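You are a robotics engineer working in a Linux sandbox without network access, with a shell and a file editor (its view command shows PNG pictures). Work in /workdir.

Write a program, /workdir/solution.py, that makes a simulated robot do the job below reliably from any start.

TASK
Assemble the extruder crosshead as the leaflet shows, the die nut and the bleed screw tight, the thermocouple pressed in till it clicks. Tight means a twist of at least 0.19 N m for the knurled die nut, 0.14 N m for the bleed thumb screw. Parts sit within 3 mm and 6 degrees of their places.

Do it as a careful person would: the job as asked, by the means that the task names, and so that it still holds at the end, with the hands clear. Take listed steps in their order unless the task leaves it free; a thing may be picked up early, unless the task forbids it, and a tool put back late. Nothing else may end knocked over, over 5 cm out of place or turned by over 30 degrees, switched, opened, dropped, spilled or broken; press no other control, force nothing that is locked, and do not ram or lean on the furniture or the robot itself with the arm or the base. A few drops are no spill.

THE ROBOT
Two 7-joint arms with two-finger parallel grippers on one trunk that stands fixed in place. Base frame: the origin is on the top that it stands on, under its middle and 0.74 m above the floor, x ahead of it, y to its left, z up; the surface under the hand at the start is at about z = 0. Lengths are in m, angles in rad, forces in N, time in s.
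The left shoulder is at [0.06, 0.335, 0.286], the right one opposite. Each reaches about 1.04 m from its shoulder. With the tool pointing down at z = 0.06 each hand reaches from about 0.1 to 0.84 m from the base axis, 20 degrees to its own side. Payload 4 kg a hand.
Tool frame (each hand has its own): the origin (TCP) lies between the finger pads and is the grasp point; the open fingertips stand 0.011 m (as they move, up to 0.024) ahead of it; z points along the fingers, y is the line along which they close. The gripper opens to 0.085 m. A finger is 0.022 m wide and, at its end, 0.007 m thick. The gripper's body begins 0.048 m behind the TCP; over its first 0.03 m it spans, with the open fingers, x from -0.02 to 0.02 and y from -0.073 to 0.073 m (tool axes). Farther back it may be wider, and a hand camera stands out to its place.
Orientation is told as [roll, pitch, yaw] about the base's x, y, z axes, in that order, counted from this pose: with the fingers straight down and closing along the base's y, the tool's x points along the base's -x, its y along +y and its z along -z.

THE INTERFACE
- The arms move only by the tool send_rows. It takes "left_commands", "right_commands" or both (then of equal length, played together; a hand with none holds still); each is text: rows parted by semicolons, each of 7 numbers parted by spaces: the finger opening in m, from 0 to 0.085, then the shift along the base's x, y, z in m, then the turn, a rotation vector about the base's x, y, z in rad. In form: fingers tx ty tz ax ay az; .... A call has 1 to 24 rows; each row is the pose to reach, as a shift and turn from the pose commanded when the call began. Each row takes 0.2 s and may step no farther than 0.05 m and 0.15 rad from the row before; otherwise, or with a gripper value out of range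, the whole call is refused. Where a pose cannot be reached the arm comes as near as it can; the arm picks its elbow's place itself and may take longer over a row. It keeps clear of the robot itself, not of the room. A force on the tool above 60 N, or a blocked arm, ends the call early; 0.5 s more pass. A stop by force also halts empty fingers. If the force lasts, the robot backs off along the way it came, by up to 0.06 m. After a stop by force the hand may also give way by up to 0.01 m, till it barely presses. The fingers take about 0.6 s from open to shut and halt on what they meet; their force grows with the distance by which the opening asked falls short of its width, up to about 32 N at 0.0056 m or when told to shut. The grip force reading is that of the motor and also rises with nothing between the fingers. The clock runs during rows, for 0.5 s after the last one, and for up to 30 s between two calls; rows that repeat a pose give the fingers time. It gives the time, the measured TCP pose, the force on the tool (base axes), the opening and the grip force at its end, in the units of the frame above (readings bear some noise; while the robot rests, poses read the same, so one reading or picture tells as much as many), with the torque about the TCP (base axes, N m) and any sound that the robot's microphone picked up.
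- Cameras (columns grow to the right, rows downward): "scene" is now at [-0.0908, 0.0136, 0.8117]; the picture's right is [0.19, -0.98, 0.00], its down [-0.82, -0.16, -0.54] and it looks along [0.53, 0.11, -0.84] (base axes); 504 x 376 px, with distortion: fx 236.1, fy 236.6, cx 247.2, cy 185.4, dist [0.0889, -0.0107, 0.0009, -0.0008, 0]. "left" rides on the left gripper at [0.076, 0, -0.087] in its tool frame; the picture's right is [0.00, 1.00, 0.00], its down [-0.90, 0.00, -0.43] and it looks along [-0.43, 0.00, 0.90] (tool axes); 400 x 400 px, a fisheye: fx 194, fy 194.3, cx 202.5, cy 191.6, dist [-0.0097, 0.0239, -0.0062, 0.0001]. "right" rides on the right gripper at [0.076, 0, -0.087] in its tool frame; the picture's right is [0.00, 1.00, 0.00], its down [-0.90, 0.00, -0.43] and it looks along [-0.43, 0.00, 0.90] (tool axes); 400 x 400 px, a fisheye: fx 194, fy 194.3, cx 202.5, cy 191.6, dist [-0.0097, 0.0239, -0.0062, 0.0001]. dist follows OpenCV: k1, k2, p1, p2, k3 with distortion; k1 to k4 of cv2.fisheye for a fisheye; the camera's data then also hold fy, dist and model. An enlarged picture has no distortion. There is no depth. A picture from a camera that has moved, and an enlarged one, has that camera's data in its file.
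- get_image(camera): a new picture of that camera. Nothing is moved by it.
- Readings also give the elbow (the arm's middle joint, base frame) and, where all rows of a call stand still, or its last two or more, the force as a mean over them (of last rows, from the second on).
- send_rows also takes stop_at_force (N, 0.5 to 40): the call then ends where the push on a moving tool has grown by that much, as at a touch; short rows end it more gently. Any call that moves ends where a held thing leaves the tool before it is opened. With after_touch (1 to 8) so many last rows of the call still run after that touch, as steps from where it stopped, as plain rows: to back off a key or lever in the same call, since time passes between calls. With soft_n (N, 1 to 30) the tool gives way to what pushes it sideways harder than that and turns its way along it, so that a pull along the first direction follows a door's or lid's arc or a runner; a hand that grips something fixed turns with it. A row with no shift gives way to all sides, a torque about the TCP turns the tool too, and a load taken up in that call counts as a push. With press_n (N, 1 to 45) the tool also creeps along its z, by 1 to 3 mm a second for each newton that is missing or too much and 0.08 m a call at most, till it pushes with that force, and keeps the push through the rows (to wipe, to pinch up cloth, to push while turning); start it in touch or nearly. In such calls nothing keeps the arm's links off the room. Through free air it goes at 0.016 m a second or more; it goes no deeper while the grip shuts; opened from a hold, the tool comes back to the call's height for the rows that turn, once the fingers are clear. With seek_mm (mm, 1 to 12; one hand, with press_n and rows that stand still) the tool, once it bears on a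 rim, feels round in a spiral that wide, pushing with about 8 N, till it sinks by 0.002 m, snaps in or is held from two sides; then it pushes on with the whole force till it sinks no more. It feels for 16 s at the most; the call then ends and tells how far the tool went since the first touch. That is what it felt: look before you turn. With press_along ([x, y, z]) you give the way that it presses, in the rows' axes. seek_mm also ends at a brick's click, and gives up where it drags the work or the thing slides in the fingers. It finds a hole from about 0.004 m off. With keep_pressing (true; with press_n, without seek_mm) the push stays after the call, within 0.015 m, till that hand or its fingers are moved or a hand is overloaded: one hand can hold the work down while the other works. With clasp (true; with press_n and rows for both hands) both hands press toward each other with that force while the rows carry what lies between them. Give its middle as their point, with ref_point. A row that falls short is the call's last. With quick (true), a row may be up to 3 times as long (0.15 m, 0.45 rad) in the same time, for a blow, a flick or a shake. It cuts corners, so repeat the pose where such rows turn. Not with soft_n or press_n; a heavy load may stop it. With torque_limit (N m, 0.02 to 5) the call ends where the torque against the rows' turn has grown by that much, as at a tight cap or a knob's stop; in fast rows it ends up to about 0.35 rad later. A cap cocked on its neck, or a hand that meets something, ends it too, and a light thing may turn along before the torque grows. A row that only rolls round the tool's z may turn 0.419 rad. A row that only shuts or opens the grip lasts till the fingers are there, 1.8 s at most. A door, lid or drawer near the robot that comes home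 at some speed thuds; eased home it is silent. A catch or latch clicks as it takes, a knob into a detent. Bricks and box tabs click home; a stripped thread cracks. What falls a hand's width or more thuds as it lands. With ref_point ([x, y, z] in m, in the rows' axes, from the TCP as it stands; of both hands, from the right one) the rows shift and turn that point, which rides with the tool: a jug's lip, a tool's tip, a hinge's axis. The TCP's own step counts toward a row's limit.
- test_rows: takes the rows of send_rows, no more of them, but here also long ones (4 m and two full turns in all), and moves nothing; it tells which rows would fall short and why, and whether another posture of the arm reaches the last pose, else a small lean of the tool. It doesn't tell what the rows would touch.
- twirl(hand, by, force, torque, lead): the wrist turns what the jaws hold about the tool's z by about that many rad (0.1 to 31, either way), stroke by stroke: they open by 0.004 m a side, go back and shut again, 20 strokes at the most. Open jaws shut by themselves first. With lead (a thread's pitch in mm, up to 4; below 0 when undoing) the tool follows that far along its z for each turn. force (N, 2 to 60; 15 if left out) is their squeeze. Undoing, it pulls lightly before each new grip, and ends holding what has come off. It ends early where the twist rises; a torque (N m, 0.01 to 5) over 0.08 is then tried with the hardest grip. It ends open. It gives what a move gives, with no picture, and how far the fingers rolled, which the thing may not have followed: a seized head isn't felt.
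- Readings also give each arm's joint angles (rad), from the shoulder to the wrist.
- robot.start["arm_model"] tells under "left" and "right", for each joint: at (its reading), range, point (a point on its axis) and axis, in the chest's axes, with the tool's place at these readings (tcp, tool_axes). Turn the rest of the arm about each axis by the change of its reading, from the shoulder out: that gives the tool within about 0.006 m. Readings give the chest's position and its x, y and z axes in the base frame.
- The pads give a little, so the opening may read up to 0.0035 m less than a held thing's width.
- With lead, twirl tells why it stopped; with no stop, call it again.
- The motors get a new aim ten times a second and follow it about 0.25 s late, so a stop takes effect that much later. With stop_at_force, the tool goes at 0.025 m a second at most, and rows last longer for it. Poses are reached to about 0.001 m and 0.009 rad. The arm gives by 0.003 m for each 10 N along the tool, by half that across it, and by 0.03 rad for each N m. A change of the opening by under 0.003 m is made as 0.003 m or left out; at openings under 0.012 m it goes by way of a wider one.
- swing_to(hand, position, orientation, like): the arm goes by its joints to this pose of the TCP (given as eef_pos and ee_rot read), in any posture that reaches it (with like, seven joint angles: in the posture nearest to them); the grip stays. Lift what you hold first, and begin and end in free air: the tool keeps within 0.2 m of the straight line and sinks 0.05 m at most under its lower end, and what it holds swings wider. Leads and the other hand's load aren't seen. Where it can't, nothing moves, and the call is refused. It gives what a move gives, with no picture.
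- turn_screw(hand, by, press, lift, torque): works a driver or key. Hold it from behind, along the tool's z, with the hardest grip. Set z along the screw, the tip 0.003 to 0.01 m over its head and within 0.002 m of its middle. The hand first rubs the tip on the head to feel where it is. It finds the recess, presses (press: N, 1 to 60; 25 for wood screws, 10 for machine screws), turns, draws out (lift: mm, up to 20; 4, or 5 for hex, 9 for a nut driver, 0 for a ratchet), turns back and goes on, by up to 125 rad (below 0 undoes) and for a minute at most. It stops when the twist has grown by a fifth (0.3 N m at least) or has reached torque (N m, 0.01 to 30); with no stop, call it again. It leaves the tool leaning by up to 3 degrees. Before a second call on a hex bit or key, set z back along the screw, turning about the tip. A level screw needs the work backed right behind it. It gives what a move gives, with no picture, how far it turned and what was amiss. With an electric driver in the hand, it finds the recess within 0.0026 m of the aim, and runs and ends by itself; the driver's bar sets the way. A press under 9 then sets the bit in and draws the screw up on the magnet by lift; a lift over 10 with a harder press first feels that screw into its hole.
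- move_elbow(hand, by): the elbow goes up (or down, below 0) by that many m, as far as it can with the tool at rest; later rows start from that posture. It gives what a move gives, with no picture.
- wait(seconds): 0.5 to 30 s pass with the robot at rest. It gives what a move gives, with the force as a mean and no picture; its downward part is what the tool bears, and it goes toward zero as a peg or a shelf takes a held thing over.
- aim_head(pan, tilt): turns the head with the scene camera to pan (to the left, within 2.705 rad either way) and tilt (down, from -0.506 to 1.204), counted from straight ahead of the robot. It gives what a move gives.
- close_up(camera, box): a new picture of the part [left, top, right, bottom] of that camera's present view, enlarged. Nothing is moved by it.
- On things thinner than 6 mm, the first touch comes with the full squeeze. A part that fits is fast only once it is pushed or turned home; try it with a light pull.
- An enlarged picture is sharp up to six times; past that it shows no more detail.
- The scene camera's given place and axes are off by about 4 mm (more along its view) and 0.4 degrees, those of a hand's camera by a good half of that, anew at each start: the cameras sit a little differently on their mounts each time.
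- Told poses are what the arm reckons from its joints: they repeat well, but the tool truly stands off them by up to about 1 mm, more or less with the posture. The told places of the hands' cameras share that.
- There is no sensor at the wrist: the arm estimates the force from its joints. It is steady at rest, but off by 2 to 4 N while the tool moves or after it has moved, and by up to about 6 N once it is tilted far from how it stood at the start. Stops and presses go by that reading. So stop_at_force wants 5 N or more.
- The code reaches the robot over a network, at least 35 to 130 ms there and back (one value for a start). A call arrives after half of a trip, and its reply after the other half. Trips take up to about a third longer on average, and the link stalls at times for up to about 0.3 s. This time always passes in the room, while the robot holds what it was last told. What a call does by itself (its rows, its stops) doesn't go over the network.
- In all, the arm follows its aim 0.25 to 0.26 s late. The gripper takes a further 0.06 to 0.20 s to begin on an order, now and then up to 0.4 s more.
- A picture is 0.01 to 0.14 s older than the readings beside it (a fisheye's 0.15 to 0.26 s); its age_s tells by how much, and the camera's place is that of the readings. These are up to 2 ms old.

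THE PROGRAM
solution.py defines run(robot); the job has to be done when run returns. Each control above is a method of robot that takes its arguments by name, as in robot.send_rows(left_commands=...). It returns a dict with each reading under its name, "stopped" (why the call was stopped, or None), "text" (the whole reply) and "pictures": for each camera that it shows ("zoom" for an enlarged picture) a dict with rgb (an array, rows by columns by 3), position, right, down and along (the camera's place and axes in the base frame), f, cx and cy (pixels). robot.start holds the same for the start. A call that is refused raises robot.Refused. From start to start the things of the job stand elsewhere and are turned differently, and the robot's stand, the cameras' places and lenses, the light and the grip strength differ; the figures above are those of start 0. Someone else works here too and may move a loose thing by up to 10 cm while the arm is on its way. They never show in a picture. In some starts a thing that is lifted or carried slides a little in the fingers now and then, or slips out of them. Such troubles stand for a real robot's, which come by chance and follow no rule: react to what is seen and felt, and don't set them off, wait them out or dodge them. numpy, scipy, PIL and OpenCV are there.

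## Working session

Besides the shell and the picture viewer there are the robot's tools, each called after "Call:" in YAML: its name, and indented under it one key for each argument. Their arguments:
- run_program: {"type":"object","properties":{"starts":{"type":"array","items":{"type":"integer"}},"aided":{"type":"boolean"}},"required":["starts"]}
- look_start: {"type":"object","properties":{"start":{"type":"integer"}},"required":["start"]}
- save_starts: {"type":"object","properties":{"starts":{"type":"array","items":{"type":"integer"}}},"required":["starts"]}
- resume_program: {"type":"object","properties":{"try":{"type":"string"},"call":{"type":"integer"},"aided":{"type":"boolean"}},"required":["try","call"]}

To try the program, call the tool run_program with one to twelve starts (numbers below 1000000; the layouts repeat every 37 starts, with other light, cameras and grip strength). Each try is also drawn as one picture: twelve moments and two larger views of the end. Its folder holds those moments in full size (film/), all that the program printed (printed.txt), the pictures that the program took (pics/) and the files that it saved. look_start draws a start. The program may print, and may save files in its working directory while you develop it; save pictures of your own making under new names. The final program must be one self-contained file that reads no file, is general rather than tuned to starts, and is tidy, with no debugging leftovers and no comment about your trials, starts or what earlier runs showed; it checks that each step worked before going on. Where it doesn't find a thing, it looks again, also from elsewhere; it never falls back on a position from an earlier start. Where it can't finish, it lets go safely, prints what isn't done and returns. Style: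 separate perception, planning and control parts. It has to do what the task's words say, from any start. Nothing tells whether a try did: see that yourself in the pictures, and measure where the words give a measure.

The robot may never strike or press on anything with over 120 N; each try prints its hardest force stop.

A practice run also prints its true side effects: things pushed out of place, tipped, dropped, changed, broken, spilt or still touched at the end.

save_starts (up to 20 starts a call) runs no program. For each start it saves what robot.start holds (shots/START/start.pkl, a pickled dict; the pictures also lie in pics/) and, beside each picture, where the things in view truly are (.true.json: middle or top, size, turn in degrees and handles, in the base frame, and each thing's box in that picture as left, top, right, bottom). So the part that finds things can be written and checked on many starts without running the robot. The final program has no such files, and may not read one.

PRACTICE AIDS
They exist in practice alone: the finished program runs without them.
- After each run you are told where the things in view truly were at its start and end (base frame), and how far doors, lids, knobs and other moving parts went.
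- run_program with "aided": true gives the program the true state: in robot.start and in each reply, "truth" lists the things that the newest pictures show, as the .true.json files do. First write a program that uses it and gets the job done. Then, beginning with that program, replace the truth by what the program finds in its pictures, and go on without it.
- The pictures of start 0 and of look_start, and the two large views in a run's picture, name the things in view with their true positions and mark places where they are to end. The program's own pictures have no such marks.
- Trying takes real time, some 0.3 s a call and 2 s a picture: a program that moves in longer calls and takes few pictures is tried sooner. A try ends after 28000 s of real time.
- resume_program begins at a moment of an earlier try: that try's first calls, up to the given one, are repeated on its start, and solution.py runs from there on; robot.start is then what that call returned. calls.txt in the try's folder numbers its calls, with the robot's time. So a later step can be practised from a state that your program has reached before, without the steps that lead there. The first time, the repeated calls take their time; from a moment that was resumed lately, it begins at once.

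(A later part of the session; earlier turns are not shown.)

```bash
cd /workdir; cat src/p7_control.py src/p9_job.py
```

```text
# ======================================================================================
# Control: the robot's moves and readings
# ======================================================================================

class Rig:
    """The robot's controls, with its latest readings."""

    def __init__(self, robot):
        self.robot, self.readings = robot, dict(robot.start)
        self.lenses = dict(robot.start["pictures"])
        self.arms = {hand: Arm(robot.start["arm_model"][hand], np.array(robot.start["chest position"]))
                     for hand in HANDS}
        self.asked = {hand: WIDEST for hand in HANDS}
        self.mounts = {camera: np.eye(4) for camera in self.lenses}
        self.clicks = 0     # how many have been heard

    def call(self, name, **arguments):
        try:
            reply = getattr(self.robot, name)(**arguments)
        except self.robot.Refused as refusal:
            raise Refusal(f"{name} was refused: {refusal}") from refusal
        self.readings.update(reply)
        self.clicks += any(line.startswith("heard") and ("snap" in line or "click" in line)
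                           for line in reply["text"].splitlines())
        return reply

    @property
    def joints(self):
        return {hand: np.array(self.readings[f"{hand}_joint angles"]) for hand in HANDS}

    def tool(self, hand):
        axes = Rotation.from_euler("xyz", self.readings[f"{hand}_ee_rot"]).as_matrix() @ FINGERS_DOWN
        return frame(self.readings[f"{hand}_eef_pos"], axes)

    def width(self, hand):
        return self.readings[f"{hand}_width"]

    def bodies(self):
        """The robot as it stands."""
        arms = (self.arms[hand].bodies(self.joints[hand], self.width(hand), self.tool(hand)) for hand in HANDS)
        return [TRUNK, *chain(*arms)]

    def send(self, hand, steps, **options):
        """Sends rows, given as shifts and turns, with the opening last asked."""
        rows = "; ".join(" ".join(f"{value:.5f}" for value in (self.asked[hand], *step)) for step in steps)
        return self.call("send_rows", **{f"{hand}_commands": rows}, **options)

    def move(self, hand, *poses, stride=0.025, rest=0, **options):
        """Takes the tool straight through the poses, then rests for so many rows."""
        path = [self.tool(hand)]
        for pose in poses:
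            start, change = path[-1], change_between(path[-1], pose)
            count = int(max(np.linalg.norm(change[:3]) / stride, np.linalg.norm(change[3:]) / 0.13)) + 1
            path += [changed(start, change * (k + 1) / count) for k in range(count)]
        path += path[-1:] * rest
        for k in range(0, len(path) - 1, 24):
            reply = self.send(hand, [change_between(path[k], pose) for pose in path[k + 1:k + 25]], **options)
            if reply["stopped"]:
                break
        return reply

    def glide(self, hand, *poses, near=8 * MM, **options):
        """A move through free air, which has to end near its aim."""
        stopped = self.move(hand, *poses, **options)["stopped"]
        if stopped:
            raise Trouble(f"the {hand} hand was stopped: {stopped}")
        if not alike(self.tool(hand), poses[-1], near, 10 * near):
            raise Trouble(f"the {hand} hand fell short of its aim")

    def stay(self, hand, rows, **options):
        return self.send(hand, np.zeros((rows, 6)), **options)

    def fingers(self, hand, opening):
        self.asked[hand] = opening
        self.stay(hand, 2)

    def twirl(self, hand, **arguments):
        reply = self.call("twirl", hand=hand, **arguments)
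        self.asked[hand] = min(self.width(hand), WIDEST)
        return reply

    def swing(self, hand, joints):
        """Takes the arm straight through its joints to a posture; whether the robot agreed to."""
        pose = self.arms[hand].tool_pose(joints)
        angles = Rotation.from_matrix(pose[:3, :3] @ FINGERS_DOWN).as_euler("xyz")
        try:
            reply = self.call("swing_to", hand=hand, position=pose[:3, 3].tolist(), orientation=angles.tolist(),
                              like=joints.tolist())
        except Refusal:
            return False
        if reply["stopped"]:
            trouble = Trouble if "left the tool" in reply["stopped"] else Bump
            raise trouble(f"the {hand} arm was stopped on its way: {reply['stopped']}")
        return True

    def camera(self, name):
        """A view with that camera's lens and its present place, but no fresh picture."""
        view = View(self.lenses[name], self.mounts[name], self.bodies())
        if name in HANDS:
            view.pose = self.tool(name) @ HAND_CAMERA @ self.mounts[name]
        return view

    def aim_head(self, target):
        """Turns the head toward a point, and gives its whole view."""
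        x, y, z = target - self.camera("scene").eye
        self.call("aim_head", pan=float(np.arctan2(y, x)), tilt=float(min(np.arctan2(-z, np.hypot(x, y)), 1.2)))
        self.call("wait", seconds=0.5)
        self.lenses["scene"] = self.call("get_image", camera="scene")["pictures"]["scene"]
        return self.camera("scene")

    def close_up(self, name, target, span):
        """An enlarged picture that is about `span` wide at the target."""
        camera = self.camera(name)
        half = np.clip(span / camera.pixel_size(target) / 2, camera.size[0] / 12, camera.size[0] / 3)
        half = half * camera.size / camera.size[0]
        middle = np.clip(camera.project(target), half, camera.size - half)
        box = np.r_[middle - half, middle + half].round().astype(int).tolist()
        return View(self.call("close_up", camera=name, box=box)["pictures"]["zoom"], self.mounts[name], camera.robot)


class Pilot:
    """Takes the arms from place to place along planned routes."""

    def __init__(self, rig, planner):
        self.rig, self.planner = rig, planner
        self.at_work = HANDS[0]     # the hand that was last sent somewhere

    def travel(self, hand, goal, load=()):
        """Brings an arm into a posture; `load` are points of what it holds, in the tool frame."""
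        rig, arm = self.rig, self.rig.arms[hand]
        points = np.vstack([hand_points(round(rig.width(hand) / MM)), *load])
        lowest = placed(rig.tool(hand), points)[:, 2].min()
        if lowest < TALLEST:
            rig.glide(hand, shifted(rig.tool(hand), (TALLEST + 0.03 - lowest) * EZ))
        for _ in range(4):
            start = rig.joints[hand]
            if np.abs(goal - start).max() < 0.3 and alike(arm.tool_pose(goal), arm.tool_pose(start), 0.025, 0.05):
                return
            route = self.planner.space(hand, rig.joints[other(hand)]).route(start, goal, points)
            if not route:
                self.planner.dead_ends[hand] += [start, goal]
                raise Trouble(f"the {hand} arm has no clear way")
            for posture in (piece for a, b in zip([start, *route], route) for piece in arm.strides(a, b)):
                with self.backing_off(hand):
                    if not self.swing(hand, posture):
                        break
        raise Trouble(f"the {hand} arm does not take the posture planned for it")

    @contextmanager
    def backing_off(self, hand):
        """If the arm meets something, it goes back, and later routes keep away from that place."""
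        start = self.rig.joints[hand]
        try:
            yield
        except Bump:
            self.planner.bumps.append(Body(BUMP, self.rig.tool(hand)))
            self.swing(hand, start)
            raise

    def swing(self, hand, posture):
        """Takes an arm straight through its joints; whether it came near the posture. A swing that the
        robot refuses is halved, and a short one is driven in rows."""
        rig, start = self.rig, self.rig.joints[hand]
        if not rig.swing(hand, posture):
            if np.abs(posture - start).max() > 0.35:
                return self.swing(hand, (start + posture) / 2) and self.swing(hand, posture)
            rig.glide(hand, *map(rig.arms[hand].tool_pose, ((start + posture) / 2, posture)), near=0.02)
        return np.abs(posture - rig.joints[hand]).max() < 0.3

    def park(self, *hands):
        for hand in hands:
            self.travel(hand, self.planner.parked(hand, self.rig.joints))

    def go_to(self, hand, posture, tool, opening, load=()):
        """Brings a hand to rest at a tool pose and opening, with the other arm out of the way."""
        self.park(other(hand))
        self.at_work = hand
        self.travel(hand, posture, load)
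        self.rig.asked[hand] = opening
        self.rig.glide(hand, tool, rest=3)

    @contextmanager
    def down_at(self, hand, stop):
        """However the work at a stop ends, the hand goes back up as high as its hover."""
        try:
            yield
        except Trouble:
            self.planner.shunned.append(stop.tool)
            raise
        finally:
            self.rise(hand, stop)

    def rise(self, hand, stop):
        for _ in range(3):
            tool = self.rig.tool(hand)
            height = (stop.hover - tool)[:3, 3] @ stop.way
            steps = (shifted(tool, share * height * stop.way) for share in (0.05, 0.15, 1))
            if not self.rig.move(hand, *steps, rest=2)["stopped"]:
                return
        raise Trouble(f"the {hand} hand does not come up freely")


# ======================================================================================
# Control: handling the parts
# ======================================================================================

OVER_HEAD = 22 * MM * EZ    # from the grip on a screw or nut to where the pads are clear of it
LANDINGS = 9                # how often a part is tried at its seat before it is gripped anew


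@dataclass(eq=False)
class Hold:
    """A part in a hand."""
    hand: str
    kind: Kind
    grip: Grip

    def part(self, tool):
        return Part(self.kind.shape, tool @ inverse(self.grip.pose), self.kind, quality=1.0)


class Handler:
    """Takes parts up, sets them down, and fits and fastens them, by sight and by touch."""

    def __init__(self, rig, pilot, planner, scene):
        self.rig, self.pilot, self.planner, self.scene, self.hold = rig, pilot, planner, scene, None

    def take(self, part, leg):
        """Grips a loose part and lifts it to the hover."""
        rig, hand, grip = self.rig, leg.hand, leg.grip
        part, pick = self.approach(part, leg)
        with self.pilot.down_at(hand, pick):
            rig.glide(hand, shifted(pick.tool, 0.045 * pick.way), rest=2)
            found, support = self.pinpoint(hand, part)
            tool = grip.tool_at(found, pick.tool)
            rig.move(hand, shifted(tool, 0.035 * pick.way), tool, stop_at_force=10)
            if not alike(tool, rig.tool(hand), 2.5 * MM, 0.1):
                raise Trouble(f"the fingers met something on their way to the {part.kind.name}")
            rig.fingers(hand, 0)
            width = rig.width(hand)
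            if not (3 * MM if grip.rough else grip.width - 2.5 * MM) < width < grip.width + 2.5 * MM:
                self.scene.disown(part, mistaken=support < 0.7)
                rig.fingers(hand, grip.opening(TAKING_GAP) * MM)
                raise Trouble(f"the fingers shut to {width / MM:.1f} mm on the {part.kind.name}")
            self.scene.loose.remove(part)
            self.hold = Hold(hand, part.kind, grip)

    def approach(self, part, leg):
        """Brings the open hand over a part; gives the part as it is seen from there, and the stop for it."""
        rig, hand, opening = self.rig, leg.hand, leg.grip.opening(TAKING_GAP) * MM
        self.pilot.go_to(hand, leg.pick.joints, leg.pick.hover, opening)
        part = self.scene.sighted(rig.close_up(hand, part.middle, 0.3), part)
        station = replace(self.planner.at_part(part, rig.joints), leeway=MM)
        picks = station.handiest(hand, leg.grip, rig.joints[hand], 4)
        if not picks:
            raise Trouble(f"the {part.kind.name} lies otherwise than it seemed from afar")
        self.pilot.go_to(hand, picks[0].joints, picks[0].hover, opening)
        return part, picks[0]

    def pinpoint(self, hand, part):
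        """A part as it is measured from just over it, and the share of its edges that was found. It has
        to be where it was thought to be, unless the trunk is in the camera's way."""
        view = self.rig.close_up(hand, part.middle, 0.04 + 2 * part.shape.radius)
        found, support = self.scene.measure(view, part)
        if support < 0.3 and TRUNK.hides(part.middle[None], view.eye)[0]:
            return part, support
        if support < 0.3:
            self.scene.disown(part)
            raise Trouble(f"the {part.kind.name} is not where it was thought to be")
        if not found.resembles(part, 5 * MM):
            self.scene.exchange(part, found)
            raise Trouble(f"the {part.kind.name} lies otherwise than it seemed")
        return found, support

    def holding(self):
        """Whether the part that was taken is still between the fingers."""
        if self.hold and self.rig.width(self.hold.hand) < 2 * MM:
            self.hold = None
        return bool(self.hold)

    def regard(self):
        """Measures how the held part sits in the fingers; gives the view and the part."""
        rig, hold = self.rig, self.hold
        if not self.holding():
            raise Trouble("the part has slipped out of the fingers")
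        tool = rig.tool(hold.hand)
        part = hold.part(tool)
        view = rig.close_up(hold.hand, (part.middle + part.pose[:3, 3]) / 2, 0.1 + 1.5 * part.shape.radius)
        part, support = measure_held(view, part, tool, hold.grip.width, self.scene.fixed())
        if support < 0.25:
            raise Trouble(f"the {hold.kind.name} does not sit in the fingers as it was taken")
        hold.grip = Grip(inverse(part.pose) @ tool, hold.grip.width)
        return view, part

    def carry_to(self, station):
        """Brings the held part to the hover of a station, and gives the stop there."""
        hand, kind, grip = self.hold.hand, self.hold.kind, self.hold.grip
        stops = replace(station, leeway=3 * MM).handiest(hand, grip, self.rig.joints[hand])
        if not stops:
            raise Trouble(f"the {kind.name} cannot be put down as it sits in the fingers")
        self.pilot.go_to(hand, stops[0].joints, stops[0].hover, 0, local(grip.pose, kind.shape.skin(6 * MM)))
        return stops[0]

    def release(self):
        self.rig.fingers(self.hold.hand, self.hold.grip.opening(LEAVING_GAP) * MM)
        self.hold = None

    def set_down(self, station):
        """Leaves the held part at a rest on the bench."""
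        rig, hold = self.rig, self.hold
        stop = self.carry_to(station)
        if not hold.grip.rough:
            with suppress(Trouble):
                self.regard()
                if not alike(hold.grip.tool_at(station.part, stop.tool), stop.tool, 0.02, 0.1):
                    stop = self.carry_to(station)
        if not self.holding():
            raise Trouble(f"the {hold.kind.name} has slipped out of the fingers")
        with self.pilot.down_at(hold.hand, stop):
            tool = hold.grip.tool_at(station.part, stop.tool)
            if not alike(tool, stop.tool, 0.02, 0.1):
                tool = stop.tool
            rig.glide(hold.hand, shifted(tool, 0.04 * stop.way))
            rig.move(hold.hand, shifted(tool, 5 * MM * stop.way), shifted(tool, -8 * MM * EZ), stop_at_force=6)
            part = hold.part(rig.tool(hold.hand))
            astray = (part.middle - station.part.middle) * (1, 1, 0)
            self.scene.loose.append(part.moved(shifted(station.part.pose, astray)))
            self.release()

    def put_aside(self):
        """Sets down whatever is still held, on any free place."""
        if self.holding():
            rests = self.planner.at_rests(self.hold.kind, self.planner.spaces(self.rig.joints))
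            for rest in sorted(rests, key=lambda rest: rest.leaning(self.hold.grip).min()):
                with suppress(Trouble):
                    self.set_down(rest)
                if not self.holding():
                    return
            self.let_go()

    def let_go(self):
        """Lowers the held part onto whatever is under it, and leaves it there."""
        rig, hold, tool = self.rig, self.hold, self.rig.tool(self.hold.hand)
        rig.move(hold.hand, shifted(tool, -tool[2, 3] * EZ), stop_at_force=6)
        if hold.part(rig.tool(hold.hand)).lowest < TALLEST:
            self.release()
        rig.glide(hold.hand, tool)
        if self.holding():
            raise Trouble(f"the {hold.kind.name} cannot be put down")

    def insert(self, seat, station):
        """Leaves the held part in its seat. Where it meets the rim, it is lifted and tried a little aside."""
        misses = []
        for _ in range(LANDINGS):
            stop = self.carry_to(station)
            with self.pilot.down_at(self.hold.hand, stop):
                home = self.lower(seat, stop, next_spot(misses, stop.tool[:3, 1]))
                if home is not None:
                    if self.sinks(seat, home):
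                        return self.release()
                    misses.append((self.rig.tool(self.hold.hand) - home)[:3, 3] * (1, 1, 0))
        self.planner.shunned.append(stop.tool)
        raise Trouble(f"the {seat.kind.name} does not go in")

    def aim(self, seat):
        """The tool's pose that has the held part at home, as both look from here."""
        view, part = self.regard()
        crosshead = measure_crosshead(view, self.scene.crosshead, [part, *self.scene.fitted.values()])
        return self.hold.grip.tool_at(seat.part(crosshead), self.rig.tool(self.hold.hand))

    def lower(self, seat, stop, aside):
        """Lowers the held part till it bears. Gives the tool's pose that has it at home, or None
        if it has shifted too far in the fingers for this stop."""
        for ups, rest in (((seat.clear + 7,), 2), ((seat.clear + 5, -6), 0)):
            home = self.aim(seat)
            if not alike(home, stop.tool, 8 * MM, 0.07):
                return None
            poses = (shifted(home, aside + up * MM * EZ) for up in ups)
            self.rig.move(self.hold.hand, *poses, rest=rest, stop_at_force=8)
        return home

    def sinks(self, seat, home):
        """Whether the lowered part has gone in, if need be after a harder push."""
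        rig, hand = self.rig, self.hold.hand

        def height():
            if not self.holding():
                raise Trouble("the part has slipped out of the fingers")
            return (rig.tool(hand) - home)[2, 3] / MM - seat.thread

        if height() > 2.5:
            rig.move(hand, shifted(rig.tool(hand), -(height() + 6) * MM * EZ), stop_at_force=14)
        return height() < max(2.5, (seat.mouth - seat.thread) / 4)

    def seated(self, hand, seat):
        """The part at a seat, and its height over home, as a hand's camera shows them."""
        view = self.rig.close_up(hand, seat.part(self.scene.crosshead).middle + 0.01 * EZ, 0.15)
        part, height = self.scene.seated(view, seat)
        if not part:
            raise Trouble(f"the {seat.kind.name} is not to be seen at its seat")
        return part, height

    def click_in(self, seat):
        """Pushes on a part with shut fingers; whether it clicked."""
        rig, grip, before = self.rig, pushing_grip(seat.kind), self.rig.clicks
        hand, stop, _ = self.planner.from_above(self.scene.fitted[seat], grip, rig.joints)
        self.pilot.go_to(hand, stop.joints, stop.hover, 0)
        tool = grip.tool_at(upright(self.seated(hand, seat)[0]), stop.tool)
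        with self.pilot.down_at(hand, stop):
            rig.glide(hand, shifted(tool, 8 * MM * EZ))
            rig.move(hand, shifted(tool, -10 * MM * EZ), stop_at_force=8)
            for force in (seat.push, 1.4 * seat.push, 1.8 * seat.push):
                if rig.clicks == before:
                    rig.stay(hand, 8, press_n=force)
        return rig.clicks > before

    def screw_in(self, seat):
        """Turns a part down its thread for as long as the arm's posture allows; whether it is tight."""
        rig, grip, heights, stalls = self.rig, turning_grip(seat.kind), [], 0
        hand, stop, stroke = self.planner.from_above(self.scene.fitted[seat], grip, rig.joints, STROKES)
        self.pilot.go_to(hand, stop.joints, stop.hover, grip.opening(TAKING_GAP) * MM)
        space = self.planner.space(hand, rig.joints[other(hand)], self.scene.fitted[seat])
        four_turns = round(4 * np.pi / stroke)
        with self.pilot.down_at(hand, stop):
            rig.glide(hand, shifted(stop.tool, OVER_HEAD), rest=2)
            while True:
                part, height = self.seated(hand, seat)
                heights.append(height)
                tool = grip.tool_at(upright(part), stop.tool)
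                if stalls > 1 and height < 2.5 * MM:
                    return True
                if stalls > 1 or (len(heights) > four_turns and heights[-1 - four_turns] - height < MM):
                    self.unscrew(hand, seat, tool, height, stroke)
                    raise Trouble(f"the {seat.kind.name} stays {height / MM:.1f} mm above its seat")
                if not space.rolls(rig.joints[hand], shifted(tool, OVER_HEAD), stroke, 8 * MM)[0]:
                    return False
                rolled, stalled = self.turn_once(hand, seat, tool, stroke)
                stalls = stalled * (1 + stalls * (rolled < 0.3))

    def turn_once(self, hand, seat, tool, stroke):
        """One stroke of the wrist, from over a part and back there; how far it rolled, and whether it
        stalled. A stroke below zero undoes the part."""
        rig, wound = self.rig, tool @ frame(axes=turn(EZ, -stroke))
        rig.glide(hand, shifted(wound, OVER_HEAD))
        rig.move(hand, wound, stop_at_force=10)
        if not alike(wound, rig.tool(hand), 4 * MM, 0.1):
            raise Trouble(f"the fingers met something on their way to the {seat.kind.name}")
        twist, lead = (seat.twist, seat.lead) if stroke > 0 else (1.5 * seat.twist, -seat.lead)
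        reply = rig.twirl(hand, by=float(2 * stroke), force=15, torque=twist, lead=lead)
        if stroke < 0:
            rig.fingers(hand, turning_grip(seat.kind).opening(TAKING_GAP) * MM)
        rig.glide(hand, shifted(rig.tool(hand), OVER_HEAD), shifted(tool, OVER_HEAD), rest=1)
        return reply["fingers rolled"], "twist" in (reply["stopped"] or "")

    def unscrew(self, hand, seat, tool, height, stroke):
        """Backs a part off its thread, and counts it as loose again."""
        left = max(seat.thread - height / MM, 0)
        for risen in np.arange(0, left + seat.lead, seat.lead * stroke / np.pi):
            self.turn_once(hand, seat, shifted(tool, min(risen, left) * MM * EZ), -stroke)
        self.scene.loose.append(self.seated(hand, seat)[0])
        del self.scene.fitted[seat]


# ======================================================================================
# The job: the leaflet's steps
# ======================================================================================

ATTEMPTS = 16


class Job:
    """Does the steps in their order, each until it is seen, heard or felt to be done."""

    def __init__(self, rig, scene):
        self.rig, self.scene = rig, scene
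        self.planner = Planner(rig.arms, scene)
        self.pilot = Pilot(rig, self.planner)
        self.lookout = Lookout(rig, self.pilot, self.planner, scene)
        self.handler = Handler(rig, self.pilot, self.planner, scene)

    def prepare(self):
        for _ in range(3):
            try:
                self.lookout.begin()
                return self.lookout.survey()
            except Trouble as trouble:
                print(f"Looking over the bench: {trouble}.")
        raise Trouble("the bench could not be measured")

    def complete(self, seat):
        self.planner.forget_mishaps()
        patience = ATTEMPTS
        while patience > 0:
            patience -= 1
            try:
                if seat not in self.scene.fitted:
                    self.advance(seat)
                if seat in self.scene.fitted and self.fasten(seat):
                    return
            except Trouble as trouble:
                print(f"Fitting the {seat.kind.name}: {trouble}.")
                patience -= 4 * isinstance(trouble, Lost)
                with suppress(Trouble):
                    self.recover(seat)
        raise Trouble(f"the {seat.kind.name} could not be fitted")

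    def advance(self, seat):
        """Takes a part one leg of the way to its seat."""
        self.handler.put_aside()
        part, leg = self.next_leg(seat)
        self.handler.take(part, leg)
        if not leg.grip.rough:
            self.handler.regard()
        if leg.target.enclosed:
            self.handler.insert(seat, leg.target)
            self.confirm(seat)
        else:
            self.handler.set_down(leg.target)

    def next_leg(self, seat):
        """A part to take next and its leg: toward the seat, or else to where there is more room."""
        parts = self.lookout.find(seat.kind)
        if not parts:
            raise Lost("it is nowhere to be seen")
        parts.sort(key=lambda part: level_distance(part.middle, self.scene.crosshead.middle))
        for part in parts:
            if leg := self.planner.leg(part, seat, self.rig.joints):
                return part, leg
        for part in parts:
            if clearing := self.planner.clearing(part, seat, self.rig.joints):
                return clearing
        for part in parts:
            self.scene.loose.remove(part)
        self.lookout.look_at(parts[0].middle)
        raise Trouble("no way was found to grip it where it seems to lie")

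    def confirm(self, seat, least=0.4):
        """Counts a part as fitted if it is seen at its seat; else it is loose again, or lost."""
        hand, target, astray = self.pilot.at_work, seat.part(self.scene.crosshead).middle + 0.01 * EZ, []
        self.scene.fitted.pop(seat, None)
        for view in chain([self.rig.close_up(hand, target, 0.15)], self.lookout.views_round(hand, target, 0.2, 0.15)):
            part, height = self.scene.seated(view, seat, least)
            if height < (seat.thread + 2) * MM and angle_between(part.axis, EZ) < 0.08:
                self.scene.fitted[seat] = part
                return
            astray += [part] * bool(part)
        self.scene.loose += astray[1:2]
        raise Trouble("it does not sit in its place")

    def fasten(self, seat):
        """Does what a fitted part still needs; whether it is fast."""
        if seat.twist:
            return self.handler.screw_in(seat)
        return not seat.push or self.rig.clicks or self.handler.click_in(seat)

    def recover(self, seat):
        """Empties the hand, and looks for a part that went astray: at its seat and under the hand."""
        under = self.rig.tool(self.pilot.at_work)[:3, 3] * (1, 1, 0) + 0.02 * EZ
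        self.handler.put_aside()
        at_seat = level_distance(under, seat.part(self.scene.crosshead).middle) < 0.04
        if seat in self.scene.fitted or (at_seat and seat.kind in self.scene.missing()):
            with suppress(Trouble):
                self.confirm(seat, 0.4 if seat in self.scene.fitted else 0.62)
        if seat.kind in self.scene.missing():
            self.lookout.look_at(under)

    def leave(self):
        """Lets go of what is held and takes the hands clear."""
        with suppress(Trouble):
            self.handler.put_aside()
        for hand in (self.pilot.at_work, other(self.pilot.at_work)):
            with suppress(Trouble):
                self.pilot.park(hand)


def run(robot):
    rig, job, steps = Rig(robot), None, list(SEATS)
    try:
        job = Job(rig, find_bench(rig))
        job.prepare()
        while steps:
            job.complete(steps[0])
            steps.pop(0)
    except Trouble as trouble:
        print(f"Stopped: {trouble}. Not done: {', '.join(seat.kind.name for seat in steps)}.")
    finally:
        if job:
            job.leave()
```

```bash
cd /workdir; cat src/p8_lookout.py; sed -n 95,177p src/p1b_models.py; cat dev/rp.py dev/t102.py
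```

```text
# ======================================================================================
# The job: looking over the bench
# ======================================================================================

def find_bench(rig):
    """The scene with the crosshead roughly placed; the head looks round if it is not in view."""
    view = rig.camera("scene")
    for target in ((0.3, 0, 0), (0.3, 0.3, 0), (0.3, -0.3, 0), (0.7, 0, 0), None):
        crosshead = find_crosshead(view)
        if crosshead:
            return Scene(crosshead)
        if target:
            view = rig.aim_head(np.array(target))
    raise Trouble("the crosshead is not to be seen")


class Lookout:
    """Takes the pictures that keep the scene up to date."""

    def __init__(self, rig, pilot, planner, scene):
        self.rig, self.pilot, self.planner, self.scene = rig, pilot, planner, scene

    def begin(self):
        """Places the leaflet and the crosshead, and with the crosshead finds how the cameras sit."""
        rig, scene = self.rig, self.scene
        self.pilot.park(*HANDS)
        self.place_leaflet(rig.aim_head(scene.crosshead.middle))
        views = {hand: list(self.views_round(hand, scene.crosshead.middle, 0.26, 0.28)) for hand in HANDS}
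        scene.crosshead, mounts = calibrate(scene.crosshead, views)
        self.pilot.park(*HANDS)
        view = rig.close_up("scene", (scene.crosshead.middle + scene.rack.middle) / 2, 0.7)
        rig.mounts.update(mounts, scene=head_mount(view, [scene.crosshead, scene.rack]))

    def place_leaflet(self, view):
        scene = self.scene
        near = scene.leaflet.pose if scene.leaflet else scene.crosshead.pose @ frame((0, 0.29, 0))
        match = find_leaflet(view, near, [scene.crosshead, scene.rack, scene.wall])
        if match.quality > 0.5:
            scene.leaflet = match.body

    def views_round(self, hand, target, distance, span):
        """Close-ups of a place from up to three sides."""
        views = []
        for _ in range(3):
            outlooks = (outlook for outlook in self.planner.outlooks(hand, target, distance, self.rig.joints)
                        if all(angle_between(outlook.camera[:3, 0], view.pose[:3, 0]) > 1.5 for view in views))
            if not self.stand_at(hand, outlooks):
                return
            views.append(self.rig.close_up(hand, target, span))
            yield views[-1]

    def stand_at(self, hand, outlooks):
        """Takes a hand to the first of some outlooks that it can get to."""
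        for outlook in islice(outlooks, 4):
            with suppress(Trouble):
                self.pilot.go_to(hand, outlook.joints, outlook.camera @ inverse(HAND_CAMERA), WIDEST)
                return True
        return False

    def survey(self):
        """Looks over the bench with the head, until nothing is missing."""
        rig, scene = self.rig, self.scene
        self.pilot.park(*HANDS)
        self.place_leaflet(rig.aim_head(scene.crosshead.middle))
        todo, scene.seen[:] = scene.clear_in(rig.camera("scene")), False
        places = scene.places()
        while todo.any() and (scene.missing() or scene.remoteness()[todo].min() < 1):
            first = places[todo][scene.remoteness()[todo].argmin()]
            target = places[todo & (np.linalg.norm(places - first, axis=1) < 0.2)].mean(0) + 0.03 * EZ
            scene.update(rig.close_up("scene", target, 0.48))
            todo &= ~scene.seen & (np.linalg.norm(places - first, axis=1) > 0.05)

    def search(self, kinds, looks):
        """Looks with the hands where nothing has looked yet, while one of some kinds is missing."""
        scene, places = self.scene, self.scene.places()
        taken = Obstacles([scene.crosshead, *scene.barred(), *self.planner.stands])
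        todo = taken.distance(places + 5 * MM * EZ, 0.01) > 0
        for _ in range(looks):
            todo &= ~scene.seen
            if not todo.any() or not set(kinds) & set(scene.missing()):
                return
            around = np.linalg.norm(places[todo, None] - places[todo], axis=2) < 0.1
            target = places[todo][(around @ np.exp(-scene.remoteness()[todo] ** 4 / 2)).argmax()]
            self.look_at(target + 0.03 * EZ)
            todo &= np.linalg.norm(places - target, axis=1) > 0.05

    def look_at(self, target):
        """Looks at a place from above with whichever hand is handier, and measures what lies right there."""
        joints, scene = self.rig.joints, self.scene
        choices = [(hand, list(islice(self.planner.outlooks(hand, target, 0.3, joints), 4))) for hand in HANDS]
        for hand, outlooks in sorted(choices, key=lambda choice: choice[1][0].cost if choice[1] else np.inf):
            if self.stand_at(hand, outlooks):
                view = self.rig.close_up(hand, target, 0.36)
                scene.update(view)
                for part in [part for part in scene.loose if level_distance(part.middle, target) < 0.02]:
                    scene.sharpened(view, part)
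                return

    def look_on_crosshead(self):
        """Looks for loose parts on top of the crosshead, where they are not sought otherwise."""
        self.scene.levels = LOW_LEVELS + HIGH_LEVELS
        self.look_at(self.scene.crosshead.middle + 0.03 * EZ)
        self.scene.levels = LOW_LEVELS

    def find(self, kind):
        """The loose parts of a kind; if none is known, it looks ever more thoroughly."""
        scene = self.scene
        if not scene.found(kind):
            scene.forget_doubtful()
            self.survey()
            self.search([kind], 10)
        if not scene.found(kind):
            self.look_on_crosshead()
        if not scene.found(kind):
            scene.forget_doubtful()
            scene.mistaken.clear()
            scene.seen[:] = False
            self.search([kind], 25)
        return scene.found(kind)
    Block((-7, 7), (-18.3, 18.3), (48.5, 61.3), "red"), Block((-5.3, 5.3), (-20, 20), (48.5, 61.3), "red"),
    spot(15, (4, 0, 19), "brass", ALONG_X), spot(15, (-4, 0, 19), "brass", ALONG_X.T)),
    1, (0, 86, 180), ((40, 0, 63),), ((8, 0, 47), (14.1, 47, 63)), weight=1.2)
THERMOCOUPLE = Kind("thermocouple", Shape(Lathed([
    "steel", (0, 0.2), (1.9, 0.2), (3, 1.2), (3, 18.3), (8, 18.3), (8, 31.6), (7, 32.5),
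    "yellow", (7, 51), (6, 52.1), (0, 52.1)])),
    1, (0, 93, 180), ((15.6, 18, 32), (14.1, 32, 52)))
SCREW = Kind("bleed screw", Shape(Lathed([
    "brass", (0, 0), (3, 0), (3.9, 1), (3.9, 13), (7, 13), (7, 18), (12.6, 18), (12.6, 30.4), (12, 31), (0, 31)])),
    1, (0, 65, 90, 180), ((7.8, 1, 13), (14, 13, 18), (25.8, 18, 31)))
CARTRIDGE = Kind("flow cartridge", Shape(Lathed([
    "steel", (0, 0), (14, 0), (15, 1), (15, 12), "black", (15, 14), "steel", (15, 26.2), "black", (15, 35),
    "steel", (15, 67), (13.9, 68), (7.2, 68), (6.2, 67), "hole", (0, 67)])),
    1, (0, 90, 180), ((30, 0, 68),), weight=3.5)
TIP = Kind("guide tip", Shape(Lathed([
    "brass", (0, 0), (4.9, 0), (5.9, 1), (5.9, 19), (7.9, 19), (7.9, 28), (2, 40.3), (0, 40.3)])),
    1, (0, 88), ((11.8, 1, 19), (15.8, 19, 28)))
CUP = Kind("die cup", Shape(Lathed([
    "black", (10, 12), (15.3, 12), (15.3, 1), (16.3, 0), (19, 0), (19, 33.2), (18.2, 34), (12, 34), (11.3, 33.2),
    (11.3, 28), (10, 28), (10, 12)])),
    1, (0, 90, 180), ((38.1, 0, 34),), weight=2)
DIE = Kind("extrusion die", Shape(Lathed([
    "steel", (2.4, 6), (6, 0), (11, 0), (11, 6), (8, 6), (8, 17), (7, 18), (2.4, 18), "hole", (2.4, 6)])),
    1, (0, 103, 180), ((21.8, 0, 6), (16, 6, 17)))
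RING = Kind("thrust ring", Shape(Lathed([
    "copper", (8.4, 0.8), (9.2, 0), (17.2, 0), (18, 0.8), (18, 8.2), (17.2, 9), (9.2, 9), (8.4, 8.2), (8.4, 0.8)])),
    1, (0, 90), ((36, 0, 9),))
NUT = Kind("die nut", Shape(Lathed([
    "hole", (11.9, 57), (22, 57), (22, 0), "gunmetal", (26, 0), (27, 1), (27, 62.2), (26, 63), (11.9, 63),
    (11.9, 57)])),
    1, (0, 90, 180), ((53.9, 0, 63),), weight=4.5)
KINDS = (HEATER, SLIDE, THERMOCOUPLE, SCREW, CARTRIDGE, TIP, CUP, DIE, RING, NUT)


@dataclass(eq=False)
class Part(Body):
    kind: Kind
    floor: float = 0.0
    grain: float = np.inf   # the pixel size of the picture in which it was found
    quality: float = 0.0    # how well it matched there

    @property
    def axis(self):
        return self.pose[:3, 2]

    @property
    def lowest(self):
        return self.skin(2 * MM)[:, 2].min()

    def resembles(self, part, distance):
        """Whether another part is of the same kind, points the same way, and lies within some distance."""
        return (part.kind is self.kind and angle_between(part.axis, self.axis) < 0.3
                and np.linalg.norm(part.middle - self.middle) < distance)


@dataclass(eq=False)
class Seat:
    """Where a part belongs on the crosshead (mm)."""
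    kind: Kind
    place: tuple        # of the part's underside, when it is home
    mouth: float        # how far above that it first meets its hole's rim
    clear: float        # how far above that it is clear of all that it goes over
    thread: float = 0   # how far above that it rests on its thread
    lead: float = 0     # of that thread
    twist: float = 0    # N m to which it is screwed tight
    push: float = 0     # N with which it is pressed till it clicks

    def part(self, crosshead):
        """The part at home."""
        return Part(self.kind.shape, crosshead.pose @ frame(np.array(self.place) * MM), self.kind)


# The steps, in the leaflet's order.
SEATS = (*(Seat(HEATER, (x, y, 26), 40, 40) for x, y in HEATER_HOLES),
         Seat(SLIDE, (-104, 0, 22), 40, 40),
         Seat(THERMOCOUPLE, (-68, 0, 44), 18, 18, push=20),
         Seat(SCREW, (82, 0, 43), 13, 13, thread=8, lead=1.35, twist=0.22),
         Seat(CARTRIDGE, (0, 0, 26), 56, 56),
         Seat(TIP, (0, 0, 74.5), 19.5, 19.5),
         Seat(CUP, (0, 0, 82), 12, 34),
         Seat(DIE, (0, 0, 110), 6, 6),
         Seat(RING, (0, 0, 116), 12, 12),
         Seat(NUT, (0, 0, 69), 13, 59, thread=8, lead=2, twist=0.3))
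"""recorded runs: Run(dir).view(n) etc."""
from pl import *
class Run:
    def __init__(s,name):
        s.d=rundir(name); f=open(s.d+'/replies.pkl','rb'); s.R=[]
        while 1:
            try: s.R.append(pickle.load(f))
            except EOFError: break
        s.calls=[r for r in s.R if isinstance(r[2],dict)]
        files=sorted((f for f in glob.glob(s.d+'/pics/*.png') if not os.path.basename(f).startswith('000')),key=lambda f:int(os.path.basename(f).split('_')[0])); s.files={}
        for i,(n,k,r) in enumerate(s.calls):
            if i and r.get('pictures'):
                for c in r['pictures']: s.files[i,c]=files.pop(0)
        S=s.calls[0][2]; s.arms={h:Arm(S['arm_model'][h],np.array(S['chest position'])) for h in HANDS}
    def reply(s,i):
        r=dict(s.calls[i][2]); r['pictures']={c:{**p,'rgb':np.ascontiguousarray(cv2.imread(s.files[i,c] if i else f'{s.d}/pics/000_{c}.png')[...,::-1])} for c,p in (r.get('pictures') or {}).items()}; return r
    def rig(s,i):
        class R: start=s.reply(0)
        g=Rig(R)
        for n,k,r in s.calls[1:i+1]: g.readings.update(r)
        return g
    def state(s,i):
        fs=[(int(f.split('_')[-1][:-4]),f) for f in glob.glob(s.d+'/state_*.pkl')]; st=pickle.load(open(max(f for f in fs if f[0]<=i)[1],'rb'))
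        mk=lambda k,P,g=np.inf,q=0,f=0.:Part(KINDS[k].shape,P,KINDS[k],f,g,q)
        sc=Scene(Body(CROSSHEAD,st['X'])); sc.leaflet=st['L'] is not None and Body(LEAFLET,st['L']) or None; sc.seen=st['seen']
        sc.loose=[mk(*p) for p in st['loose']]; sc.fitted={SEATS[k]:mk(KINDS.index(SEATS[k].kind),P) for k,P in st['fitted']}; sc.mounts=st['mounts']; sc.hold=st['hold']
        return sc,Planner(s.arms,sc),s.rig(i).joints
    def view(s,i):
        k=s.calls[i][1]; g=s.rig(i)
        try: m=s.state(i)[0].mounts[k['camera']]
        except ValueError: m=np.eye(4)
        return View(list(s.reply(i)['pictures'].values())[0],m,g.bodies())
    def truth(s,i): return [truepart(t) for t in s.calls[i][2].get('truth',[]) if t['name']!='leaflet']
def sheet(ims,cols=4,size=330,out='/workdir/pics/m.png'):
    ims=[cv2.resize(i,(size,size*i.shape[0]//i.shape[1]),interpolation=cv2.INTER_AREA) for i in ims]; h=max(i.shape[0] for i in ims)
    ims=[np.pad(i,((0,h-i.shape[0]),(0,0),(0,0))) for i in ims]; ims+=[0*ims[0]]*(-len(ims)%cols)
    cv2.imwrite(out,np.vstack([np.hstack(ims[i:i+cols]) for i in range(0,len(ims),cols)]))
def label(im,t): im=np.ascontiguousarray(im); cv2.putText(im,str(t),(4,18),0,.6,(0,255,255),2); return im
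def show(p): return '%s%s t%d q%.2f'%(p.kind.name.split()[-1][:4],(p.middle*1000).round().astype(int),np.degrees(np.arccos(np.clip(p.axis[2],-1,1))),p.quality)
if __name__=='__main__':
    r=Run(sys.argv[1]); sheet([label(r.view(int(i)).rgb[...,::-1],i) for i in sys.argv[2:]],min(4,len(sys.argv)-2))
from rp import *
r=Run('016_start27'); sc,pl,J=r.state(498); sc.loose=[p for p in sc.loose if p.kind is not RING]
for pos in ((50,-39),(52,-39),(49,-41),(63,0),(20,60),(45,45)):
    p=Part(RING.shape,frame((pos[0]*MM,pos[1]*MM,0)),RING,quality=1); sc.loose.append(p); t=time.process_time()
    leg=pl.leg(p,SEATS[-2],J) or (pl.clearing(p,SEATS[-2],J) or (0,None))[1]
    if leg:
        g=leg.grip; tool=leg.pick.tool; tip=placed(tool,tip_reach(g.width)*EZ); c=placed(tool,np.array([(x,0,tip_reach(g.width)) for x in(-.011,.011)]))
        print(pos,leg.hand,gs(g),g.rough,'cost %.1f'%leg.cost,'tip',((tip-p.middle*(1,1,0))*1000).round(1),'corners z',(c[:,2]*1000).round(1),'r',(np.hypot(*c[:,:2].T)*1000-np.hypot(*pos)).round(1),'%.0fs'%(time.process_time()-t))
    else: print(pos,None)
    sc.loose.remove(p)
```

```bash
cd /workdir; sed -n 1,94p src/p1b_models.py; cat src/p1c_robot.py | sed -n 1,70p
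```

```text
# ======================================================================================
# Models: the parts and the bench (sizes in mm)
# ======================================================================================

ALONG_X = turn(EY, np.pi / 2)
HEATER_HOLES = [(x, y) for x in (-35, 35) for y in (-35, 35)]

# The crosshead's frame lies on the bench under its bore: x toward the bleed block, y to the wall.
CROSSHEAD = Shape(
    Block((-135, 112), (-58, 58), (0, 8.3), "blue"),
    Block((-48, 48), (-48, 48), (8.3, 66), "steel"),
    Block((-128, -48), (-27, 27), (8.3, 62), "steel"),
    Block((48, 100), (-18, 18), (8.3, 56), "steel"),
    rod(29.5, -140, -128, "steel", (0, 0, 40.3), ALONG_X),
    Lathed(["steel", (0, 66), (21.25, 66), (21.25, 81), (20.2, 82), (16.3, 82), (15.4, 80.5), "hole", (0, 80.5)]),
    *(rod(5.5, 8.3, 14.5, "steel", (x, y, 0)) for x in (-120, 97) for y in (-45, 45)),
    *(spot(6.35, (x, y, 66)) for x, y in HEATER_HOLES),
    spot(3.1, (-68, 0, 62)),
    spot(4.2, (82, 0, 56)),
    Block((-108.35, -99.65), (-20.3, 20.3), (62, 62.02), "hole"))

RACK_HOLES = [*((x, -24, 6.35) for x in (-72, -24, 24, 72)), (72, 24, 4.2), (24, 24, 6.2), (-24, 24, 3.1)]
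RACK = Shape(
    Block((-96, 96), (-52, 52), (0, 24), "cream"),
    *(spot(radius, (x, y, 24)) for x, y, radius in RACK_HOLES),
    Block((-76.35, -67.65), (3.7, 44.3), (24, 24.02), "hole"))
RACK_PLACE = frame((-0.285, -0.006, 0))

# The heights at which a loose part may rest: that of its underside, and that of the surface round it.
LOW_LEVELS = ((0, 0), (8.3, 8.3), (24, 24), (6, 24))
HIGH_LEVELS = ((56, 56), (62, 62), (66, 66))

MAT = Block((-655, 645), (-350, 500), (-30, 0))
WALL = Shape(Block((-1500, 1500), (490, 600), (0, 540), "wall"), Block((-1500, 1500), (515, 600), (0, 1500), "wall"))
NEXT_BENCHES = Shape(*(Block((side * 760, side * 1500), (-350, 490), (0, 300), "wall") for side in (-1, 1)))

LEAFLET = Shape(
    Block((-210.5, 210.5), (0, 1.5), (0, 305), "paper", frame((0, -0.096, 0), turn(EX, -0.52))),
    Block((-210.5, 210.5), (-94, 96), (0, 2), "paper"),
    *(Block((x - 1, x + 1), (0.573 * top - 94, 74), (0, top), "paper") for x in (-126, 126) for top in (110, 230)),
    printed=True)
BEHIND_LEAFLET = Shape(Block((-200, 200), (-75, 300), (-20, 100)))
# Until the leaflet is found, the arms keep out of the whole space before the wall where it may stand.
LEAFLET_ZONE = Shape(Block((-380, 380), (110, 490), (0, 270), "paper"), printed=True)


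@dataclass(eq=False)
class Kind:
    """A kind of part. Its frame is at the middle of its underside, z up as it is fitted."""
    name: str
    shape: Shape
    count: int
    tilts: tuple        # tilts of its axis, in degrees, at which it can rest on the bench
    widths: tuple       # (width along y, lowest z, highest z) of each stretch that the pads can grip
    depths: tuple = ()  # the same along x, for a part that is not round
    weight: float = 0.5     # N

    @property
    def round(self):
        return not self.depths

    @cached_property
    def height(self):
        return self.shape.skin(2 * MM)[:, 2].max()

    @cached_property
    def foot(self):
        """The radius of its lower end."""
        points = self.shape.skin(2 * MM)
        return np.linalg.norm(points[points[:, 2] < 10 * MM, :2], axis=1).max()

    @lru_cache(maxsize=None)
    def rests(self):
        """Its poses at rest on the bench, with its middle over the origin."""
        turns = [turn(EY, np.radians(tilt)) for tilt in self.tilts]
        if not self.round:
            turns.append(turn(EY, np.pi / 2) @ turn(EZ, np.pi / 2))
        return [frame((*(-R[:2, 2] * self.height / 2), -(self.shape.skin(2 * MM) @ R[2]).min()), R) for R in turns]

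    def steady_rests(self):
        """The rests in which it is safe to set it down: on a broad end or on its side."""
        def steady(rest):
            points = placed(rest, self.shape.skin(2 * MM))
            return np.linalg.norm(points[points[:, 2] < 0.3 * MM, :2], axis=1).max() > 4 * MM
        return [rest for rest in self.rests() if steady(rest)]


HEATER = Kind("cartridge heater", Shape(Lathed([
    "steel", (0, 0), (5.1, 0), (6.1, 1), (6.1, 41), "ceramic", (8.4, 41), (8.4, 59.5), (7.9, 60), (2.9, 60),
    "brass", (2.9, 65.6), (2.5, 66), (0, 66)])),
    4, (0, 87), ((12, 1, 41), (16.7, 41, 60)))
SLIDE = Kind("screen slide", Shape(
    Block((-4, 4), (-20, 20), (0, 47), "steel"), Block((-5.3, 5.3), (-18.3, 18.3), (47, 63), "red"),


# ======================================================================================
# Models: the robot (sizes in mm)
# ======================================================================================

FINGERS_DOWN = np.diag([-1.0, 1.0, -1.0])
HAND_CAMERA = frame((0.076, 0, -0.087), np.c_[EY, (-0.902, 0, -0.432), (-0.432, 0, 0.902)])
PAD_LENGTH, PAD_WIDTH, WIDEST = 37.5 * MM, 22 * MM, 85 * MM

TRUNK = Body(Shape(
    rod(50, 0, 42),
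    Block((-45, 40), (-34, 34), (42, 90)),
    Block((-79, 72), (-31, 31), (88, 104)),
    rod(33, 74, 106, at=(-79, 0, 0)),
    rod(21, 106, 122, at=(-79, 0, 0)),
    Block((-30, 16), (-22, 22), (0, 640), pose=frame((0, 0, 0.1), turn(EY, -0.19)))), np.eye(4))
BUMP = Shape(rod(35, -160, -40))     # what stands for an unknown obstacle, in the frame of the hand that met it
HEAD = Body(Shape(rod(90, 700, 930, at=(-115, 0, 0))), np.eye(4))


def tip_reach(width):
    """How far the fingertips stand ahead of the TCP at an opening."""
    return np.sqrt((57 * MM) ** 2 - (width / 2 - 5.2 * MM) ** 2) - 32.7 * MM


@lru_cache(maxsize=None)
def hand_shape(opening_mm):
    """The gripper with its camera, in the tool frame."""
    half, tip = opening_mm / 2, tip_reach(opening_mm * MM) / MM
    link = np.array([0, 54 - half - 16, -80 - tip + 44])
    lean = frame(np.array([0, half + 16, tip - 44]) * MM, turn(EX, np.arctan2(-link[1], link[2])))
    fingers = [solid for side in (frame(), frame(axes=turn(EZ, np.pi))) for solid in (
        Block((-11, 11), (half, half + 6.5), (tip - 37.5, tip), pose=side),
        Block((-11, 11), (half + 6.5, half + 14), (tip - 44, tip - 6), pose=side),
        Block((-18, 18), (-14, 14), (-2, np.linalg.norm(link) + 12), pose=side @ lean))]
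    return Shape(*fingers, Block((-20, 20), (-42, 42), (-100, -48)), rod(38, -200, -100),
                 Block((-56, -30), (-17, 17), (-122, -84)), Block((36, 100), (-14, 14), (-120, -90)),
                 Block((0, 80), (-45, 45), (-175, -133)))


@lru_cache(maxsize=None)
def hand_points(opening_mm):
    """Points on the gripper's surface, closest together on the fingers."""
    return np.vstack([placed(solid.pose, solid.skin(8 * MM if k in (0, 1, 3, 4) else 19 * MM))
                      for k, solid in enumerate(hand_shape(opening_mm).solids)])


@lru_cache(maxsize=None)
def hand_corners(shut_mm, open_mm):
    """The foremost corners of the pads as they grip, and of the open gripper's pieces."""
    blocks = [*hand_shape(shut_mm).solids[0:4:3], *hand_shape(open_mm).solids]
    return np.vstack([placed(block.pose, block.half * np.array([(x, y, -1 if block.pose[2, 2] < 0 else 1)
                                                                for x in (-1, 1) for y in (-1, 1)]))
                      for block in blocks if isinstance(block, Block)])


class Arm:
    """The kinematics of one arm, and its links as chains of balls."""
    # Each ball: the two points of the chain that it lies between, how far along, and its radius.
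    BALLS = ([(1, 3, share, 0.058) for share in (0.15, 0.3, 0.45, 0.6, 0.75, 0.88)] + [(3, 5, 0, 0.072)]
             + [(3, 5, share, 0.05) for share in (0.2, 0.4, 0.6, 0.8)] + [(5, 7, 0, 0.06), (5, 7, 0.17, 0.05),
                                                                           (5, 7, 0.33, 0.042)])
    RADII = np.array([ball[3] for ball in BALLS])
    SWIVELS = np.radians([0, -20, 20, -40, 40, -60, 60, -80, 80])

    def __init__(self, model, chest):
        self.low, self.high = np.array(model["range"]).T
        points = np.array([*model["point"], model["tcp"]]) + chest
        axes, tool = np.array(model["axis"]), np.array(model["tool_axes"]).T
```

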